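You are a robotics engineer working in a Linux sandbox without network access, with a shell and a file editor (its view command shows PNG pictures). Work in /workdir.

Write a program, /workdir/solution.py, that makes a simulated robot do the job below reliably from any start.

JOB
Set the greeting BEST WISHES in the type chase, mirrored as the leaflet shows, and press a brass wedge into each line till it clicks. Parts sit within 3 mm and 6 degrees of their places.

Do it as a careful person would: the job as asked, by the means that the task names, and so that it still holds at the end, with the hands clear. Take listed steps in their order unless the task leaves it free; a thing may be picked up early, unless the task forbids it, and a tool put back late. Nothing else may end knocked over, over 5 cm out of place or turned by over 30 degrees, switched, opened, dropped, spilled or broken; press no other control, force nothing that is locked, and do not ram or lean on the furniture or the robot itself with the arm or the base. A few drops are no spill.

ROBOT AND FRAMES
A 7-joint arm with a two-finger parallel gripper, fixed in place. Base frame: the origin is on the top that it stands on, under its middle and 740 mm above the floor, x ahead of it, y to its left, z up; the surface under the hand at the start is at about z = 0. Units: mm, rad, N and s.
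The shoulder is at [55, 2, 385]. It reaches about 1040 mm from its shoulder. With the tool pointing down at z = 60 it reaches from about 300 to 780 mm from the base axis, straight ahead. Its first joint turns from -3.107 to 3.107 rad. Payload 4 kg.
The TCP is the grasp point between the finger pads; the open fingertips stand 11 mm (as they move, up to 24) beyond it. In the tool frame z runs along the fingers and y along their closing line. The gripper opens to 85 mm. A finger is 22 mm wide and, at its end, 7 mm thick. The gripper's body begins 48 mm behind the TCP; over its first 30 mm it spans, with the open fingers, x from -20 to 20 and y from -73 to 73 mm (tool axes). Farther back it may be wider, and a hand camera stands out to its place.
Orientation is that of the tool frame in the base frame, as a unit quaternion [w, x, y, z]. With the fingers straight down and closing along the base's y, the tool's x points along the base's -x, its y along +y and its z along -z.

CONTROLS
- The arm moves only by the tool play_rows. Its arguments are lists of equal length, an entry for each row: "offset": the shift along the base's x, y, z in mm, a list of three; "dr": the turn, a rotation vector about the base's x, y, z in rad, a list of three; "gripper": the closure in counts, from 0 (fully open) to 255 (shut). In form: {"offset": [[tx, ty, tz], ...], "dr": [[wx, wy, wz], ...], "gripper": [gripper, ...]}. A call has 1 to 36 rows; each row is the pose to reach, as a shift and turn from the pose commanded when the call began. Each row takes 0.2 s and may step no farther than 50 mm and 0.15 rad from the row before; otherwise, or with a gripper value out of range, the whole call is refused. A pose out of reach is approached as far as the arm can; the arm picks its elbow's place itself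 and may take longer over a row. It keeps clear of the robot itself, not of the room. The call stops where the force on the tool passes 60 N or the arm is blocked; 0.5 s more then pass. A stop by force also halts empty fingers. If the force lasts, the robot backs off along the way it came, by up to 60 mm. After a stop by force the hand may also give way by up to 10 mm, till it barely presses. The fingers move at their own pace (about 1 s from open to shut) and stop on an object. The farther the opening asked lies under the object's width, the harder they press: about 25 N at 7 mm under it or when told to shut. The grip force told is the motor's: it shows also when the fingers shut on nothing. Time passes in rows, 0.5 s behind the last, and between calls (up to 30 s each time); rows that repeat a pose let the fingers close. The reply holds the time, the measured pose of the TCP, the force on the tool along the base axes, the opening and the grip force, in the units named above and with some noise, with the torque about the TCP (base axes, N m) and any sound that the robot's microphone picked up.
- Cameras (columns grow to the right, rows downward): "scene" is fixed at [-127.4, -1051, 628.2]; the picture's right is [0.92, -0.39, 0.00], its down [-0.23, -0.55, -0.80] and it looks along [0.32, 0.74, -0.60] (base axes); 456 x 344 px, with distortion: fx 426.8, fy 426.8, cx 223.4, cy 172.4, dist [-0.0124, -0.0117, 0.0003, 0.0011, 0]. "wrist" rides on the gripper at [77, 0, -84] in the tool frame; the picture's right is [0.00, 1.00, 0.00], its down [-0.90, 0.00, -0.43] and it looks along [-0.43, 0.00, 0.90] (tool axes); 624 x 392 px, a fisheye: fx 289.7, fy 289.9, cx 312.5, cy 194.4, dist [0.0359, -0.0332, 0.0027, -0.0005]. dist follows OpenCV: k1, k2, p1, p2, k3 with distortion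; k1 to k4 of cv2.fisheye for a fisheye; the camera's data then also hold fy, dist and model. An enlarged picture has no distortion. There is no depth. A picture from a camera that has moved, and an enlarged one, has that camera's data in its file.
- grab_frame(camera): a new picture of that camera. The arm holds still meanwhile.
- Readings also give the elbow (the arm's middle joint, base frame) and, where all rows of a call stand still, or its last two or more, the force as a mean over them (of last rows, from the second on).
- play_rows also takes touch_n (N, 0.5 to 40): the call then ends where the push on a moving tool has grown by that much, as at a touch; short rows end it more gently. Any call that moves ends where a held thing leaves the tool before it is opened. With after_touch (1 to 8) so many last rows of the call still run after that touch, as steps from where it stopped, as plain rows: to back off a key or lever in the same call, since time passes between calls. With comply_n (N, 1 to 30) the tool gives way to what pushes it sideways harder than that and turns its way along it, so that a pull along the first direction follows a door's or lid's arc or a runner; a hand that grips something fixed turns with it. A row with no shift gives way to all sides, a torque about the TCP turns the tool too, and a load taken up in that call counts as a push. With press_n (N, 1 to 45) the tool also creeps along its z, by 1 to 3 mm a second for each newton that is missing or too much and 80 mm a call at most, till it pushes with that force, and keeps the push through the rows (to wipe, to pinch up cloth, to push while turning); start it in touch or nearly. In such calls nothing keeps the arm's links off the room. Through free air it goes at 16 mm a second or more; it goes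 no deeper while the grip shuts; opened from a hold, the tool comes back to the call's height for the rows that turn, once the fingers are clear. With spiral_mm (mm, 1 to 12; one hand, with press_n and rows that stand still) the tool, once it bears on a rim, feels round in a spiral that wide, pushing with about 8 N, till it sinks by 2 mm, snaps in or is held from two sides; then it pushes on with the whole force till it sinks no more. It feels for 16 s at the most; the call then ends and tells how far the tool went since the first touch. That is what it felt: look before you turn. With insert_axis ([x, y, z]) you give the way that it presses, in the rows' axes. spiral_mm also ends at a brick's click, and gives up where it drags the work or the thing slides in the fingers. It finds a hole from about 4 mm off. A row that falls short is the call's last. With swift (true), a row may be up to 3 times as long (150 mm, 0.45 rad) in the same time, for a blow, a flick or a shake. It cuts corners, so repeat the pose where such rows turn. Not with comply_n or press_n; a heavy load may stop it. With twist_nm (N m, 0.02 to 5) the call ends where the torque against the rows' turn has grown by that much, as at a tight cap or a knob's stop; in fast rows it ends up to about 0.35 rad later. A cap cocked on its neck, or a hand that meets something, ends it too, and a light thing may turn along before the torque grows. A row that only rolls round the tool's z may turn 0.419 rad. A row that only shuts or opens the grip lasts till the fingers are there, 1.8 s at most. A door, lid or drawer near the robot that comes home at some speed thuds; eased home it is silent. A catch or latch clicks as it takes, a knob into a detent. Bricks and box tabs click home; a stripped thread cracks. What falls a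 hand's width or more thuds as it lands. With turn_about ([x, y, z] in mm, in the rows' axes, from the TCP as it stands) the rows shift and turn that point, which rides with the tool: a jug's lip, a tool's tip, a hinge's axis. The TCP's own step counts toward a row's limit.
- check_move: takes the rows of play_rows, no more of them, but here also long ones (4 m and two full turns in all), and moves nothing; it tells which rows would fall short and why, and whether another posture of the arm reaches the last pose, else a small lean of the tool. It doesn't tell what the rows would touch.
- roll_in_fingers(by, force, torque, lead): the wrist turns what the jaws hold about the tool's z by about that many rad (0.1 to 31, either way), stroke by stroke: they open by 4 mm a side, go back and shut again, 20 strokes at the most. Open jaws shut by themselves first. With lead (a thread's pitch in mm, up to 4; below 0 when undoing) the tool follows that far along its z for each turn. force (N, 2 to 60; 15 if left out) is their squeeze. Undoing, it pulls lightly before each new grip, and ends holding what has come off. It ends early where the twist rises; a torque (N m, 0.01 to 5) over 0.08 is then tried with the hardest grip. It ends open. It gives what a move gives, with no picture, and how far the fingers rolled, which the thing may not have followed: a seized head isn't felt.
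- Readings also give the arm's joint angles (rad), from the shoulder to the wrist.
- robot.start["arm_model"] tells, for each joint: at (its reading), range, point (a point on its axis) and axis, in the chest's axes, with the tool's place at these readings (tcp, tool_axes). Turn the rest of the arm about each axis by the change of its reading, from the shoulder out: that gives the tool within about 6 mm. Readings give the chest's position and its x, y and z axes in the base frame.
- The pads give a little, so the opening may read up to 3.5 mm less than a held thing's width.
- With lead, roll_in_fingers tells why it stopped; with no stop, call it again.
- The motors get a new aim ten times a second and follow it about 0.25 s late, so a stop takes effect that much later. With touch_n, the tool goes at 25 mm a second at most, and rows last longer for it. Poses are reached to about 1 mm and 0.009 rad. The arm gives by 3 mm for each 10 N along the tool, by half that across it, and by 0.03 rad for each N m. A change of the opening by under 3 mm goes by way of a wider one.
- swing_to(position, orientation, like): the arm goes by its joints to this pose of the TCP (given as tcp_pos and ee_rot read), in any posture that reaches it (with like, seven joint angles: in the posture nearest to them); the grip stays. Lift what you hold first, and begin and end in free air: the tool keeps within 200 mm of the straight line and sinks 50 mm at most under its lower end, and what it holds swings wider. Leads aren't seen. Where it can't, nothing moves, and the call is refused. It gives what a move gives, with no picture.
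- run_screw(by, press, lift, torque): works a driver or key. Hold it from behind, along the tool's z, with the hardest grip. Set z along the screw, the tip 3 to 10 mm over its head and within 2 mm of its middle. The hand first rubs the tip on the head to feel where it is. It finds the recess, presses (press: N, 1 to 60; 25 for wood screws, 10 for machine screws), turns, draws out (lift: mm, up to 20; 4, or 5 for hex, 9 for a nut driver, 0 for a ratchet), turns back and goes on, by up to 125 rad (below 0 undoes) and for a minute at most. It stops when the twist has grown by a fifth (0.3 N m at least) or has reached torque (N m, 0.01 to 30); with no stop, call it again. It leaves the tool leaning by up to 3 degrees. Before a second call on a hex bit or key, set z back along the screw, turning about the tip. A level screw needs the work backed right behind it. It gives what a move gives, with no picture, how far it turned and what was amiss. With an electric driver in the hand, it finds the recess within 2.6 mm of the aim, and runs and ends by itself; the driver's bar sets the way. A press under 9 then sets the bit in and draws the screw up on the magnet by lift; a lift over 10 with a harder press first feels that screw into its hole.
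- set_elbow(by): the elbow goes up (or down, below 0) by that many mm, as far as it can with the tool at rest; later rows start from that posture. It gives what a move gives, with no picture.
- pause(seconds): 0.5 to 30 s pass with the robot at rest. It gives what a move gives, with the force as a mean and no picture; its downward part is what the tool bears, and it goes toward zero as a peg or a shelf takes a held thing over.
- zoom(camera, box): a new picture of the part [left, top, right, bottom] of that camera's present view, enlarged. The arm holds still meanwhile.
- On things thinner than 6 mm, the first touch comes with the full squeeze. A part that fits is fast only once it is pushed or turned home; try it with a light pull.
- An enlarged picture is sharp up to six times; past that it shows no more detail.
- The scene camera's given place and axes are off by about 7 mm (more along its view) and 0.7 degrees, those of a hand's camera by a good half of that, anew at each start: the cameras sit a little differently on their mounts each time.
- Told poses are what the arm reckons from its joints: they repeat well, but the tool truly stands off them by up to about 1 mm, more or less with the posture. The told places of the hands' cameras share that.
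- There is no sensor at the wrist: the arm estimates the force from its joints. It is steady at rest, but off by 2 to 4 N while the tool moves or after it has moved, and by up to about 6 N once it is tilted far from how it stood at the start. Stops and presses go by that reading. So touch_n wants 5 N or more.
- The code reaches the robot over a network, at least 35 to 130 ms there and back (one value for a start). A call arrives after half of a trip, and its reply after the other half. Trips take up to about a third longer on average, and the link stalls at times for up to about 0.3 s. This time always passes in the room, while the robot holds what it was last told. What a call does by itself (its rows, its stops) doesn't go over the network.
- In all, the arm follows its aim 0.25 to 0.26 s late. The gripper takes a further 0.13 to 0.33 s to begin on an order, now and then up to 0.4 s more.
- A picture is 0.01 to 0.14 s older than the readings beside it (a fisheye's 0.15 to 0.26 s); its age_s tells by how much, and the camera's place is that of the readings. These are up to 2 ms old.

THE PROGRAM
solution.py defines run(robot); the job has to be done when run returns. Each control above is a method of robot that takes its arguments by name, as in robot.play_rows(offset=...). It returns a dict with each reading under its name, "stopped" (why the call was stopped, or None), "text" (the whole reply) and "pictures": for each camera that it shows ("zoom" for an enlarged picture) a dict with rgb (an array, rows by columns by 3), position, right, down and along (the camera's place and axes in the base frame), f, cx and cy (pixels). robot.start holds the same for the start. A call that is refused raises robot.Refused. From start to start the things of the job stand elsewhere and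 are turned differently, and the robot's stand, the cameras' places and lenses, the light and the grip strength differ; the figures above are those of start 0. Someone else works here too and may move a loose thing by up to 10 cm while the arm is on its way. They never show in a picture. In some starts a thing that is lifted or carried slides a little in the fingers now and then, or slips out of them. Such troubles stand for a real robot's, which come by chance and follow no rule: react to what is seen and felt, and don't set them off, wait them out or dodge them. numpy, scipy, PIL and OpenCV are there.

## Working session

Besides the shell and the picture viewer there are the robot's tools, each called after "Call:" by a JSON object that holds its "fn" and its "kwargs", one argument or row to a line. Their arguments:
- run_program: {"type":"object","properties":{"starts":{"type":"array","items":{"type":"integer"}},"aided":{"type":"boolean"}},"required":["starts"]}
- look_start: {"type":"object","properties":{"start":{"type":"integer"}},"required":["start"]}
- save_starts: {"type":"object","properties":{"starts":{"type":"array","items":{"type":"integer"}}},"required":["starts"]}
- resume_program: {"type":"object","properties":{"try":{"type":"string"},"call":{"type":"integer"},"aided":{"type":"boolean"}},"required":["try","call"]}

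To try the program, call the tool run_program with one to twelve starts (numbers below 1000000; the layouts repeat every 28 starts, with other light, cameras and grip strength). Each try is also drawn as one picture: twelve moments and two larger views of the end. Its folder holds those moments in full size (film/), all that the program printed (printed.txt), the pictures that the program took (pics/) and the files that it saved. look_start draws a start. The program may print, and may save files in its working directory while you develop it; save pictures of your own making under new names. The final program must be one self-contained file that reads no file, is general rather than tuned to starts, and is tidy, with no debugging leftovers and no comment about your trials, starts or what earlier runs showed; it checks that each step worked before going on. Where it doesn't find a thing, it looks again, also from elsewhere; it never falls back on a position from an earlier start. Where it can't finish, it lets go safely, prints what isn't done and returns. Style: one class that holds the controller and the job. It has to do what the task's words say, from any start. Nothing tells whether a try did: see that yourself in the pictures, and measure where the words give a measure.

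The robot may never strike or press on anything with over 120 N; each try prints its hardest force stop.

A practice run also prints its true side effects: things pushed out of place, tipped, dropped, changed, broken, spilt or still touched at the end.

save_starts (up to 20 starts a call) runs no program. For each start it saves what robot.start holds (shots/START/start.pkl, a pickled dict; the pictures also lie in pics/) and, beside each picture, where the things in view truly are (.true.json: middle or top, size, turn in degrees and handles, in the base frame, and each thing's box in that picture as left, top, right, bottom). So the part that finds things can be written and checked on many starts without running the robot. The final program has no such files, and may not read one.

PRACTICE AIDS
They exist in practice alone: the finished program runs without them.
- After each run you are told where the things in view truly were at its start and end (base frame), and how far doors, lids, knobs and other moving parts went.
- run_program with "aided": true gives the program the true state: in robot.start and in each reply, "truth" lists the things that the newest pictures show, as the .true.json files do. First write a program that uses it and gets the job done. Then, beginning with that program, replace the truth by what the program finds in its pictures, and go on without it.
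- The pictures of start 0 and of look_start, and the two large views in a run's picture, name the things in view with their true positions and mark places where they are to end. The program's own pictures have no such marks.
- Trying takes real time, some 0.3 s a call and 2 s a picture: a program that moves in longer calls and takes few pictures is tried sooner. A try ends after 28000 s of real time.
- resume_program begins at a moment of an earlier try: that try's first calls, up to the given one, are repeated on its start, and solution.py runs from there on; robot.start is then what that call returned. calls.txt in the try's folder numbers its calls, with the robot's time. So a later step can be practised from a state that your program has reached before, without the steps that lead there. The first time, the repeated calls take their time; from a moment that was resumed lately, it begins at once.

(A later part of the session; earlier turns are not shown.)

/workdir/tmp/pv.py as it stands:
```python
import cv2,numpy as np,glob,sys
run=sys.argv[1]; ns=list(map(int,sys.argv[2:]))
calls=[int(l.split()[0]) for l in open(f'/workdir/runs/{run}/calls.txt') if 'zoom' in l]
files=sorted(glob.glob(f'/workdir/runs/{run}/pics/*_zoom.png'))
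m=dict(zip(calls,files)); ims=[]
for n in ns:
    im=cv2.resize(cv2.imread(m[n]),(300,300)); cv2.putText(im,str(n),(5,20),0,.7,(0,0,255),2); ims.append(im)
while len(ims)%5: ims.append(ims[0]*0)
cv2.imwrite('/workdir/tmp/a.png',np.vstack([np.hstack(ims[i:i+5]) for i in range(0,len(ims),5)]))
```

View /workdir/runs/043_start235/film.png

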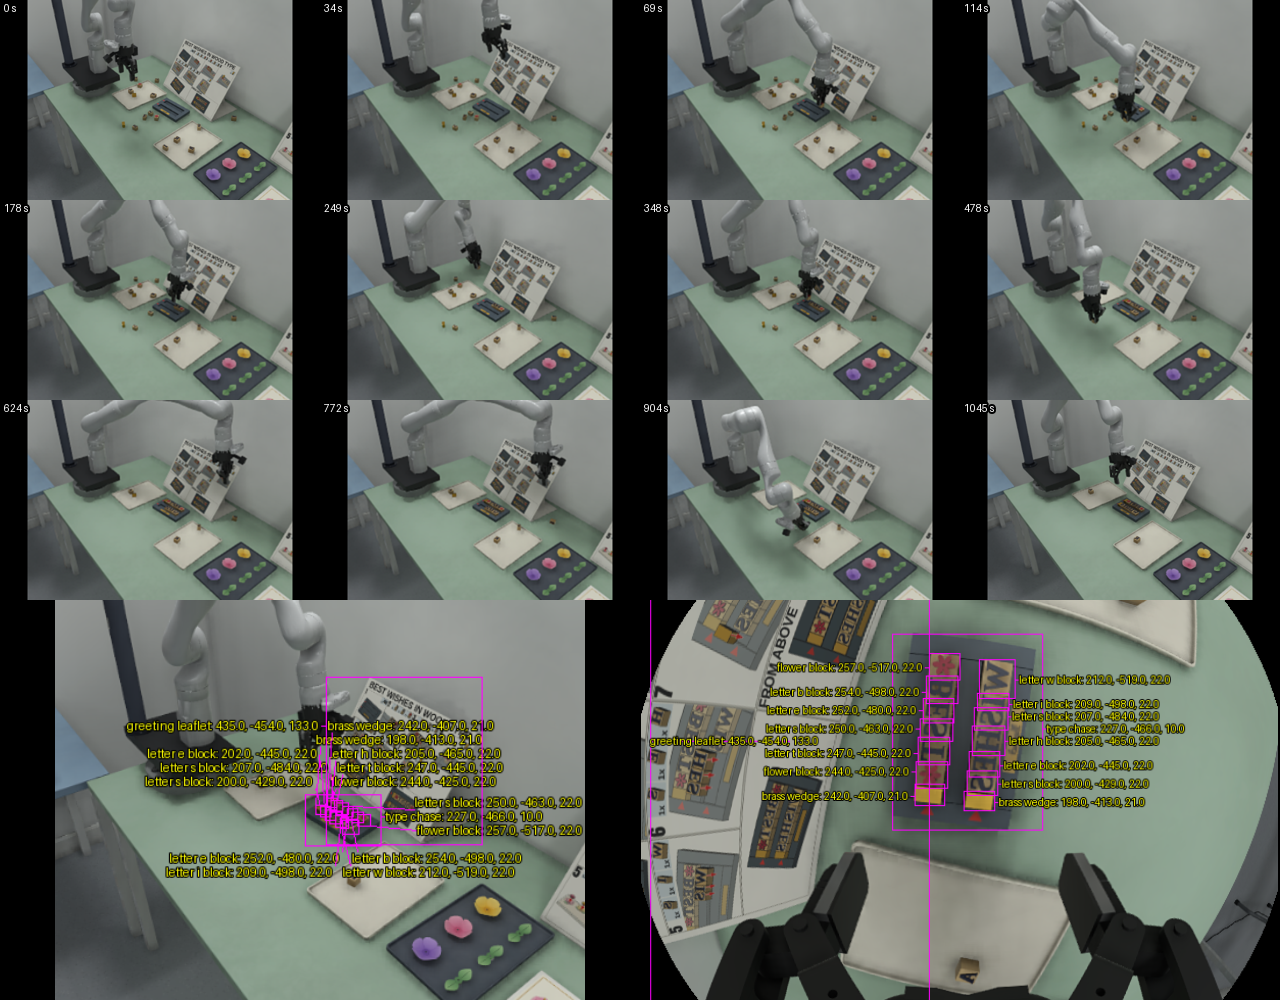

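```bash
cd /workdir; cmp solution.py tmp/final_043.py && echo same; cd tmp; python3 pv.py 043_start235 420 429 430 436 446 454 471 481 498 508 600 605; ls -la a.png; cd ..; d=$(ls -d */*043_start235* 2>/dev/null | head -1); echo $d; cat $d/printed.txt | head -80
```

```text
same
-rw-r--r-- 1 agent agent 1416948 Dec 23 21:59 a.png
runs/043_start235
Setback: the fingers did not get hold of the T
Setback: the T is not where it was
Setback: the E is not where it was
Setback: the E is not where it was
Both lines are set and their wedges have clicked.
```

View /workdir/tmp/a.png

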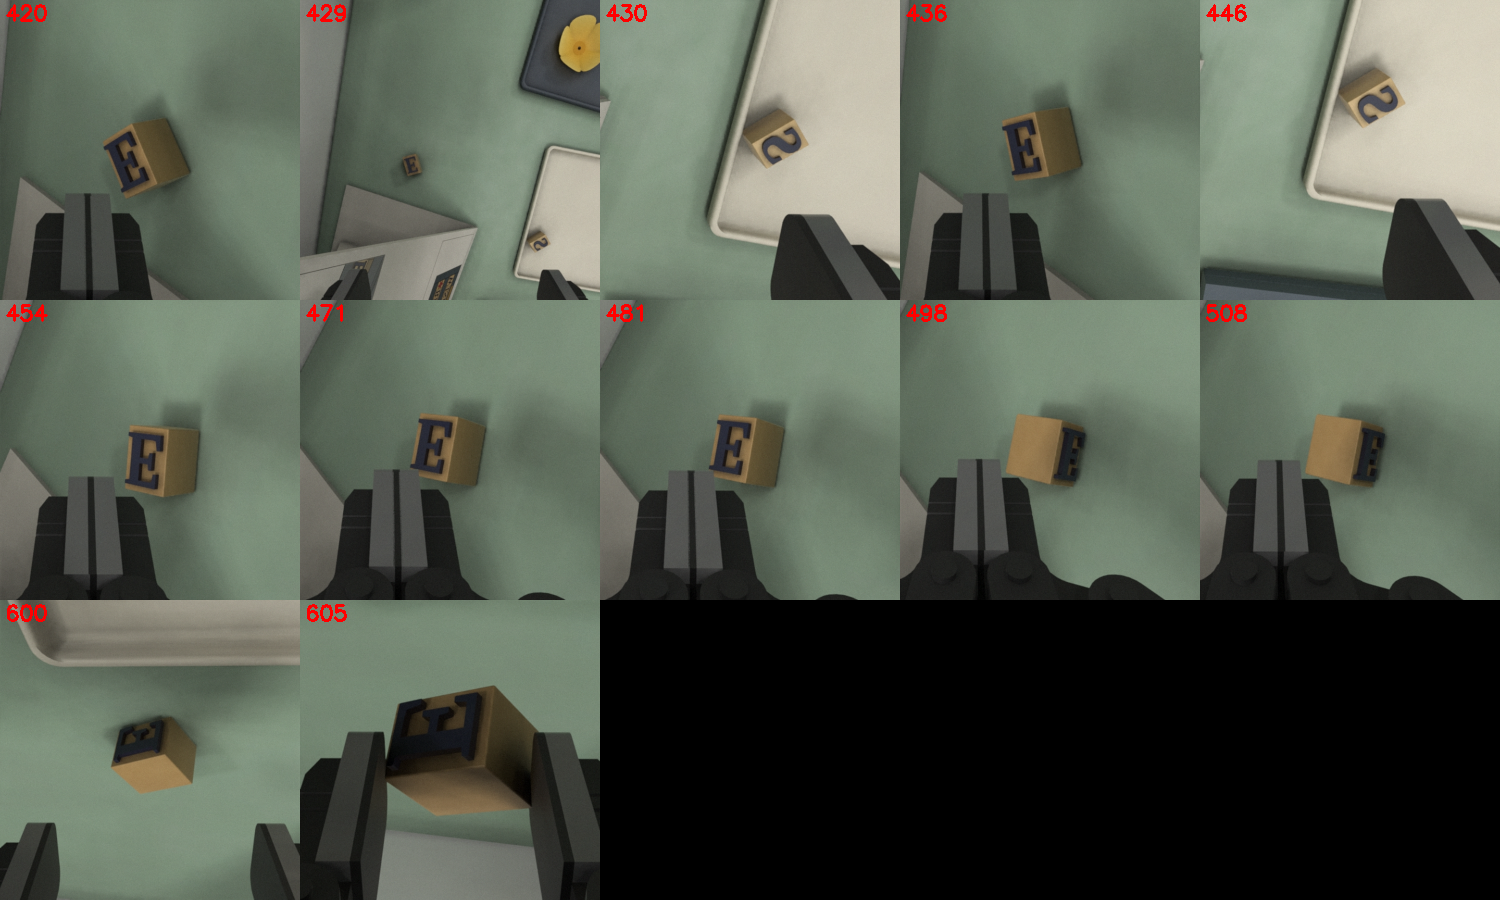

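```bash
cd /workdir; for d in runs/042_* runs/043_*; do echo "== $d"; cat $d/printed.txt; done
```

```text
== runs/042_start214
Both lines are set and their wedges have clicked.
== runs/043_start224
Both lines are set and their wedges have clicked.
== runs/043_start225
Both lines are set and their wedges have clicked.
== runs/043_start226
Both lines are set and their wedges have clicked.
== runs/043_start227
Both lines are set and their wedges have clicked.
== runs/043_start228
Both lines are set and their wedges have clicked.
== runs/043_start229
Both lines are set and their wedges have clicked.
== runs/043_start230
Both lines are set and their wedges have clicked.
== runs/043_start231
Both lines are set and their wedges have clicked.
== runs/043_start232
Setback: the wedge is not where it was
Both lines are set and their wedges have clicked.
== runs/043_start233
Setback: the S is not where it was
Both lines are set and their wedges have clicked.
== runs/043_start235
Setback: the fingers did not get hold of the T
Setback: the T is not where it was
Setback: the E is not where it was
Setback: the E is not where it was
Both lines are set and their wedges have clicked.
== runs/043_start242
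Setback: the hand finds no room at the E
Setback: the hand finds no room at the E
Both lines are set and their wedges have clicked.
```

```bash
cd /workdir; cat tmp/pv.py; ls runs/043_start242/pics | grep png | wc -l; ls runs/043_start242/pics | grep png | tr '\n' ' '; echo; for d in runs/042_* runs/043_*; do echo "$d $(wc -l < $d/calls.txt) $(tail -1 $d/calls.txt | cut -c1-80)"; done
```

```text
import cv2,numpy as np,glob,sys
run=sys.argv[1]; ns=list(map(int,sys.argv[2:]))
calls=[int(l.split()[0]) for l in open(f'/workdir/runs/{run}/calls.txt') if 'zoom' in l]
files=sorted(glob.glob(f'/workdir/runs/{run}/pics/*_zoom.png'))
m=dict(zip(calls,files)); ims=[]
for n in ns:
    im=cv2.resize(cv2.imread(m[n]),(300,300)); cv2.putText(im,str(n),(5,20),0,.7,(0,0,255),2); ims.append(im)
while len(ims)%5: ims.append(ims[0]*0)
cv2.imwrite('/workdir/tmp/a.png',np.vstack([np.hstack(ims[i:i+5]) for i in range(0,len(ims),5)]))
140
000_scene.png 000_wrist.png 002_scene.png 004_zoom.png 007_zoom.png 009_zoom.png 012_zoom.png 016_zoom.png 018_zoom.png 021_zoom.png 022_zoom.png 023_zoom.png 024_zoom.png 025_zoom.png 026_zoom.png 027_zoom.png 028_zoom.png 029_zoom.png 030_zoom.png 032_zoom.png 033_zoom.png 034_zoom.png 036_zoom.png 037_zoom.png 038_zoom.png 039_zoom.png 040_zoom.png 041_zoom.png 042_zoom.png 044_zoom.png 045_zoom.png 046_zoom.png 047_zoom.png 048_zoom.png 049_zoom.png 051_zoom.png 052_zoom.png 053_zoom.png 055_zoom.png 056_zoom.png 057_zoom.png 058_zoom.png 059_zoom.png 060_zoom.png 061_zoom.png 062_zoom.png 063_zoom.png 064_zoom.png 065_zoom.png 068_zoom.png 069_zoom.png 070_zoom.png 071_zoom.png 072_zoom.png 073_zoom.png 074_zoom.png 077_zoom.png 078_zoom.png 079_zoom.png 080_zoom.png 081_zoom.png 085_zoom.png 093_zoom.png 094_zoom.png 107_zoom.png 111_zoom.png 119_zoom.png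 120_zoom.png 131_zoom.png 135_zoom.png 142_zoom.png 143_zoom.png 155_zoom.png 158_zoom.png 166_zoom.png 167_zoom.png 178_zoom.png 181_zoom.png 189_zoom.png 190_zoom.png 201_zoom.png 205_zoom.png 212_zoom.png 213_zoom.png 224_zoom.png 227_zoom.png 230_zoom.png 237_zoom.png 238_zoom.png 248_zoom.png 251_zoom.png 258_zoom.png 259_zoom.png 270_zoom.png 274_zoom.png 278_zoom.png 283_zoom.png 285_zoom.png 286_zoom.png 294_zoom.png 300_zoom.png 301_zoom.png 312_zoom.png 315_zoom.png 322_zoom.png 323_zoom.png 334_zoom.png 337_zoom.png 343_zoom.png 344_zoom.png 352_zoom.png 356_zoom.png 361_zoom.png 362_zoom.png 363_zoom.png 364_zoom.png 369_zoom.png 373_zoom.png 376_zoom.png 382_zoom.png 385_zoom.png 386_zoom.png 393_zoom.png 399_zoom.png 400_zoom.png 411_zoom.png 415_zoom.png 421_zoom.png 422_zoom.png 433_zoom.png 437_zoom.png 440_zoom.png 445_zoom.png 448_zoom.png 449_zoom.png 455_zoom.png 461_zoom.png 462_zoom.png 470_zoom.png 474_zoom.png 
runs/042_start214 397 397 521.7 s zoom
runs/043_start224 401 401 507.2 s zoom
runs/043_start225 416 416 513.8 s zoom
runs/043_start226 518 518 621.5 s zoom
runs/043_start227 447 447 531.3 s zoom
runs/043_start228 437 437 550.4 s zoom
runs/043_start229 391 391 472.2 s zoom
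runs/043_start230 403 403 470.0 s zoom
runs/043_start231 397 397 474.1 s zoom
runs/043_start232 460 460 567.1 s zoom
runs/043_start233 452 452 602.7 s zoom
runs/043_start235 709 709 1044.6 s zoom
runs/043_start242 427 427 546.2 s zoom
```

```bash
cd /workdir/tmp; cat > sheet.py <<'E'
import cv2,numpy as np,glob,sys
run,out=sys.argv[1],sys.argv[2]; skip=int(sys.argv[3])
files=sorted(glob.glob(f'/workdir/runs/{run}/pics/*_zoom.png'))
files=[f for f in files if int(f.split('/')[-1][:3])>=skip]
ims=[]
for f in files:
    im=cv2.resize(cv2.imread(f),(150,150),interpolation=cv2.INTER_AREA); cv2.putText(im,f.split('/')[-1][:3],(3,14),0,.45,(0,0,255),1); ims.append(im)
W=12
while len(ims)%W: ims.append(ims[0]*0)
cv2.imwrite(out,np.vstack([np.hstack(ims[i:i+W]) for i in range(0,len(ims),W)]))
E
python3 sheet.py 043_start242 s242.png 85; python3 sheet.py 043_start226 s226.png 85
```

```text
(no output)
```

View /workdir/tmp/s242.png

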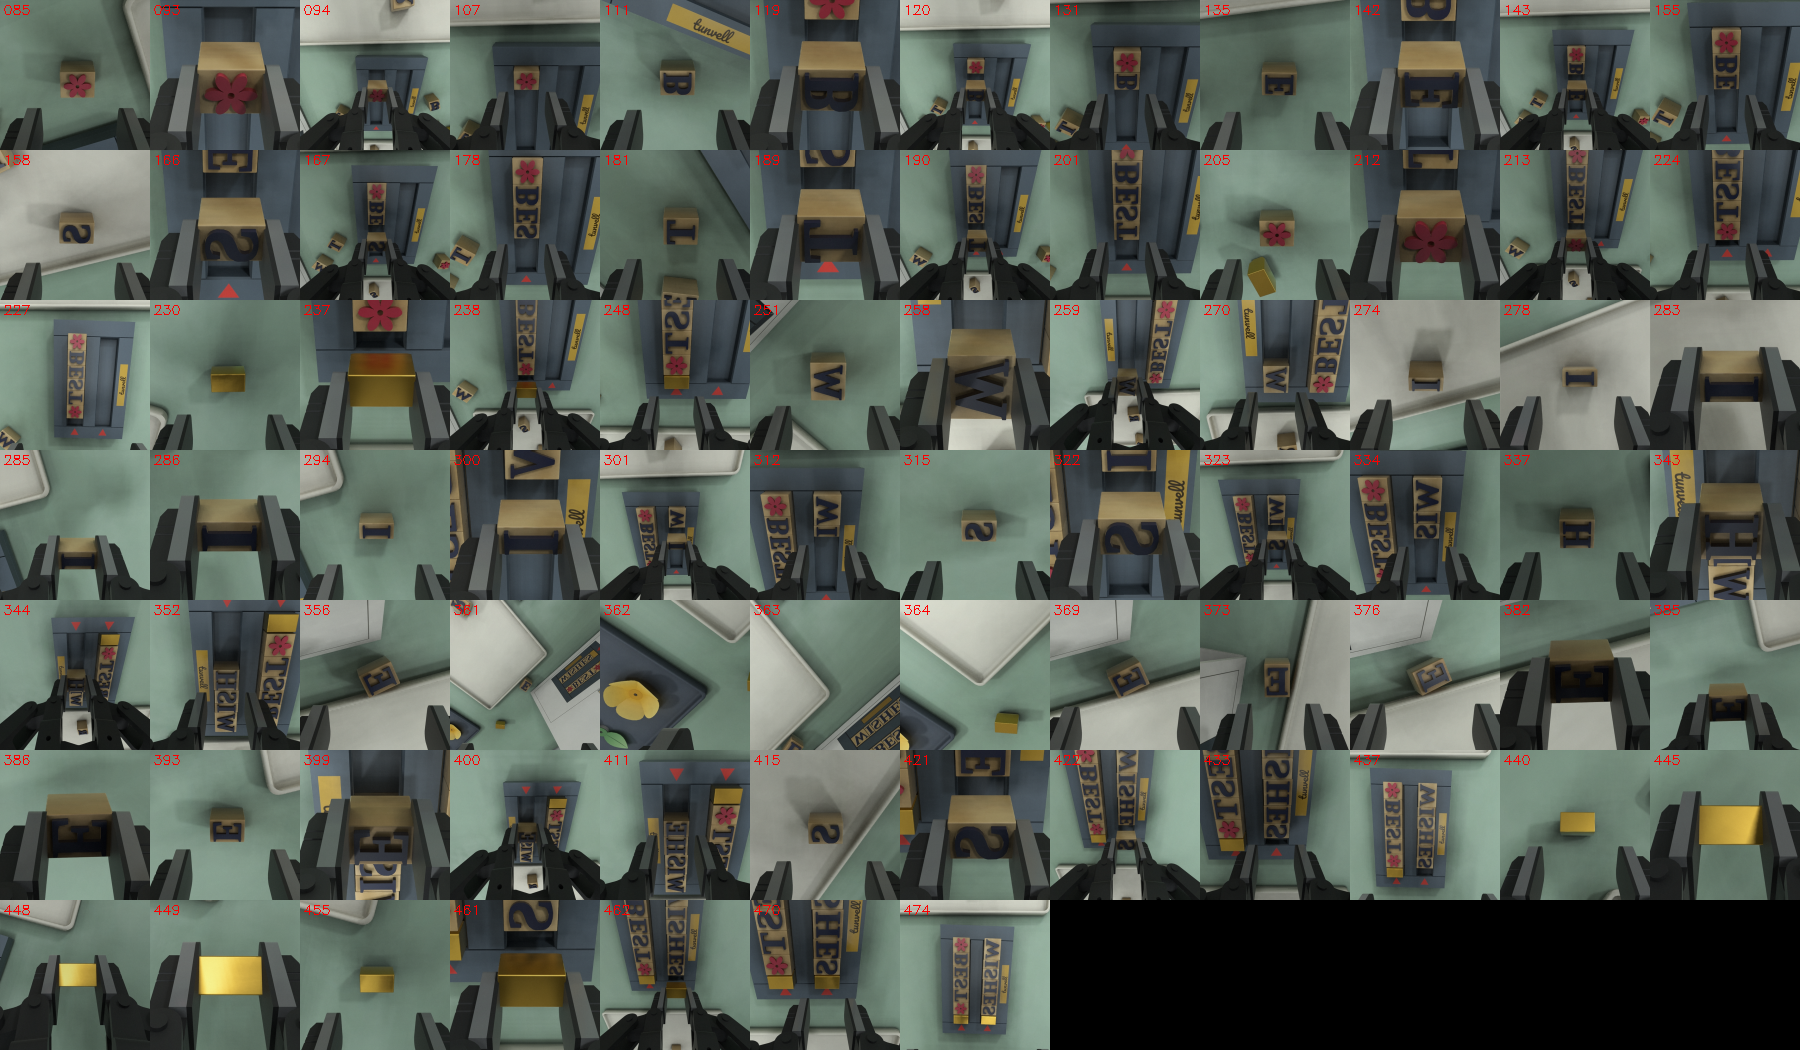

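View /workdir/tmp/s226.png

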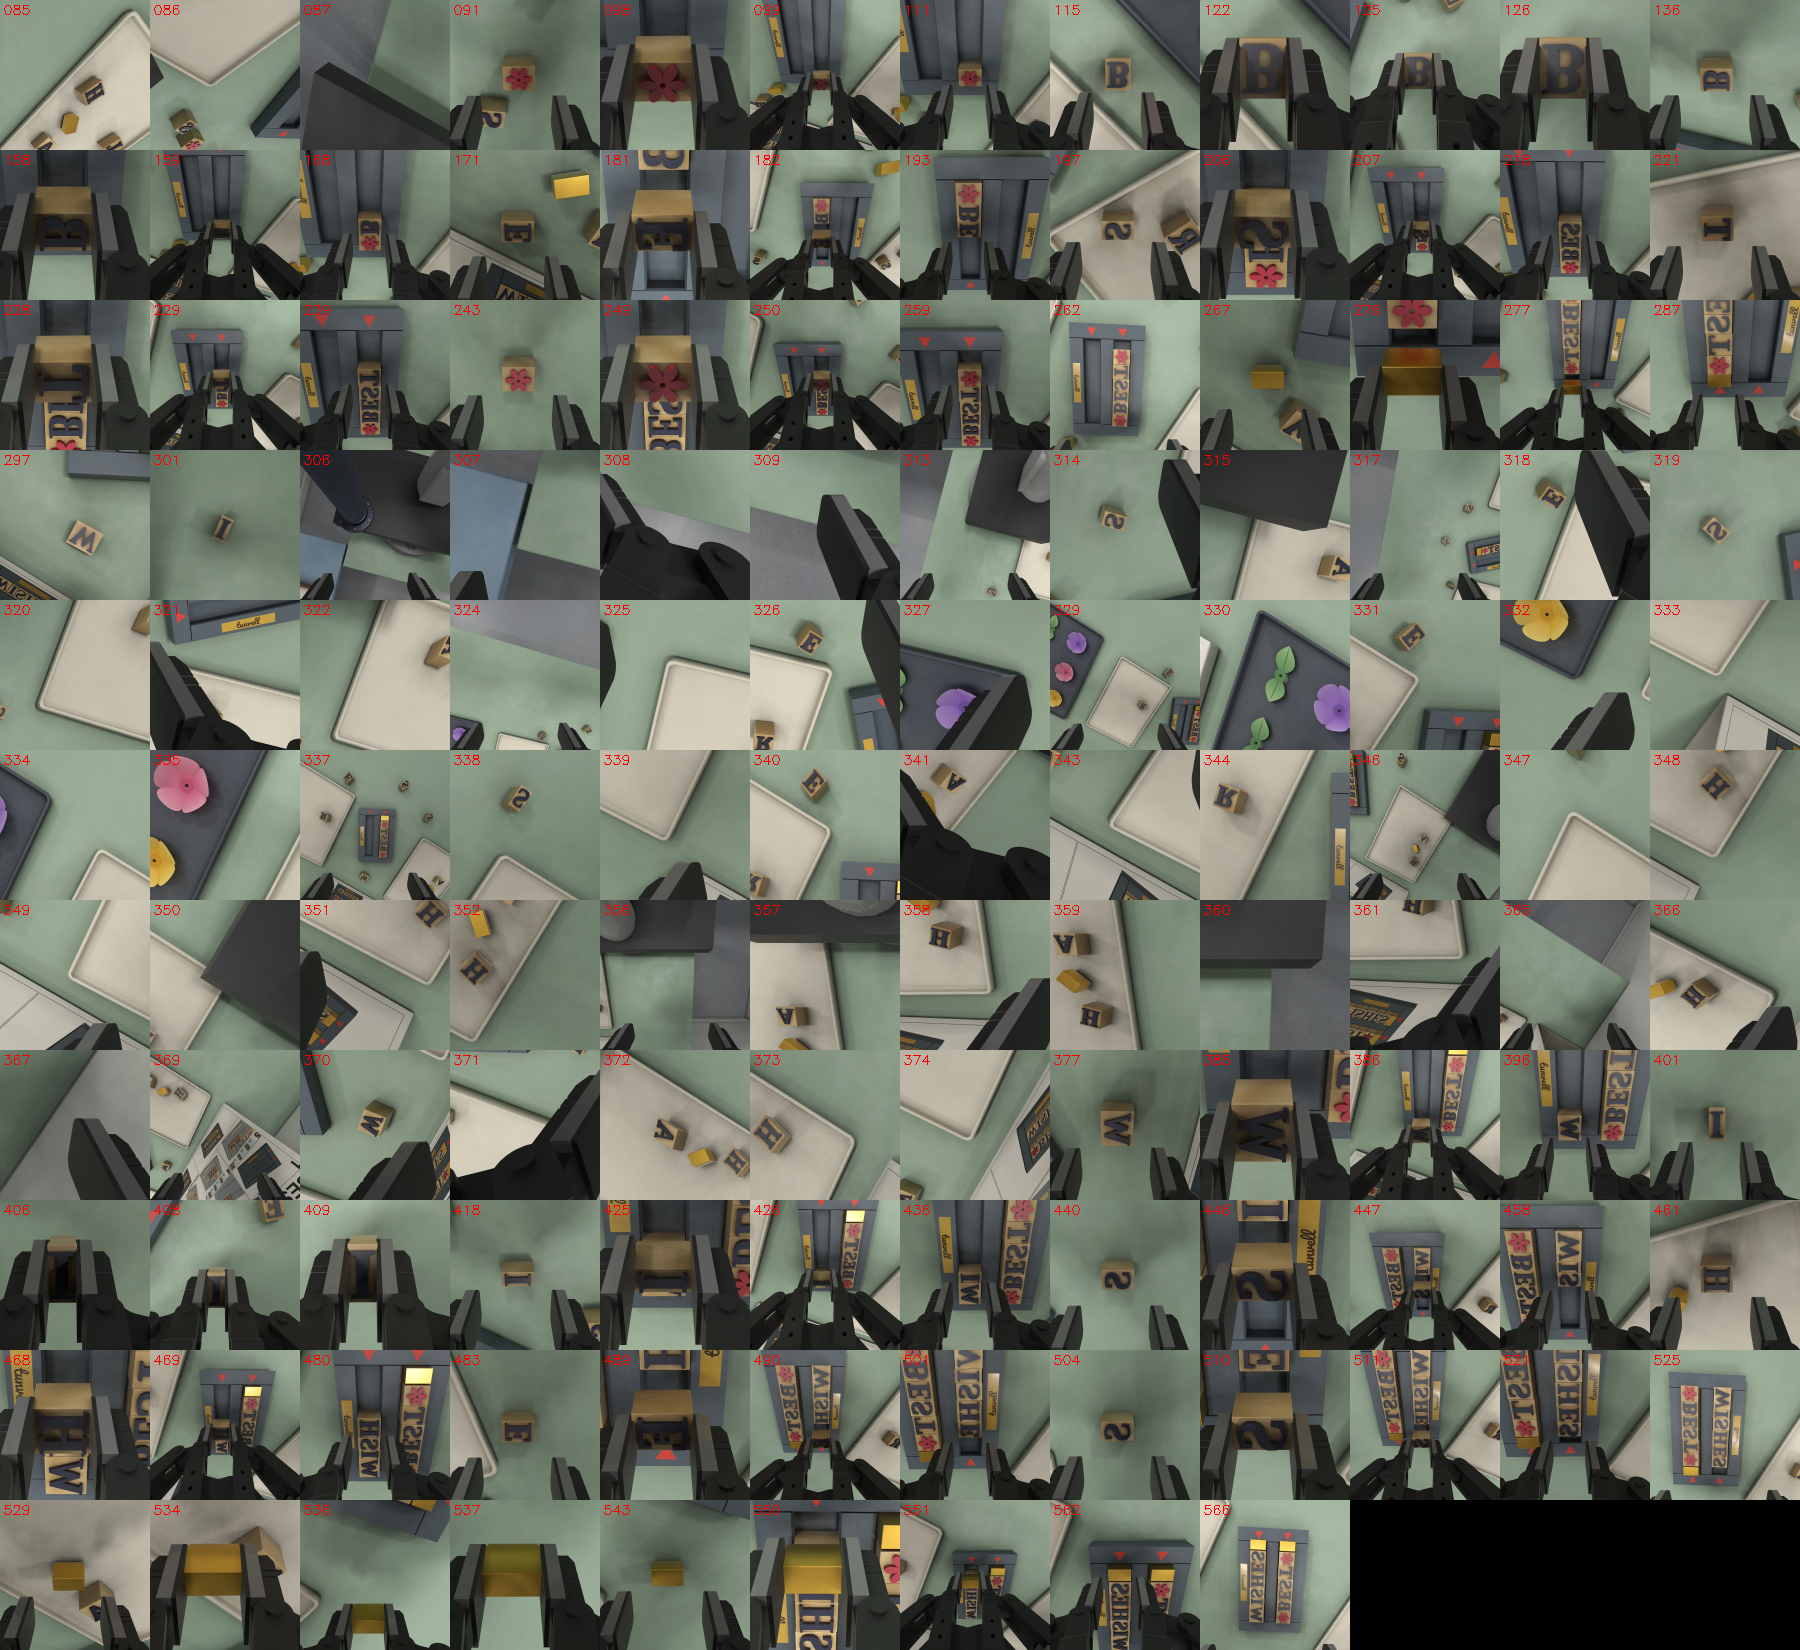

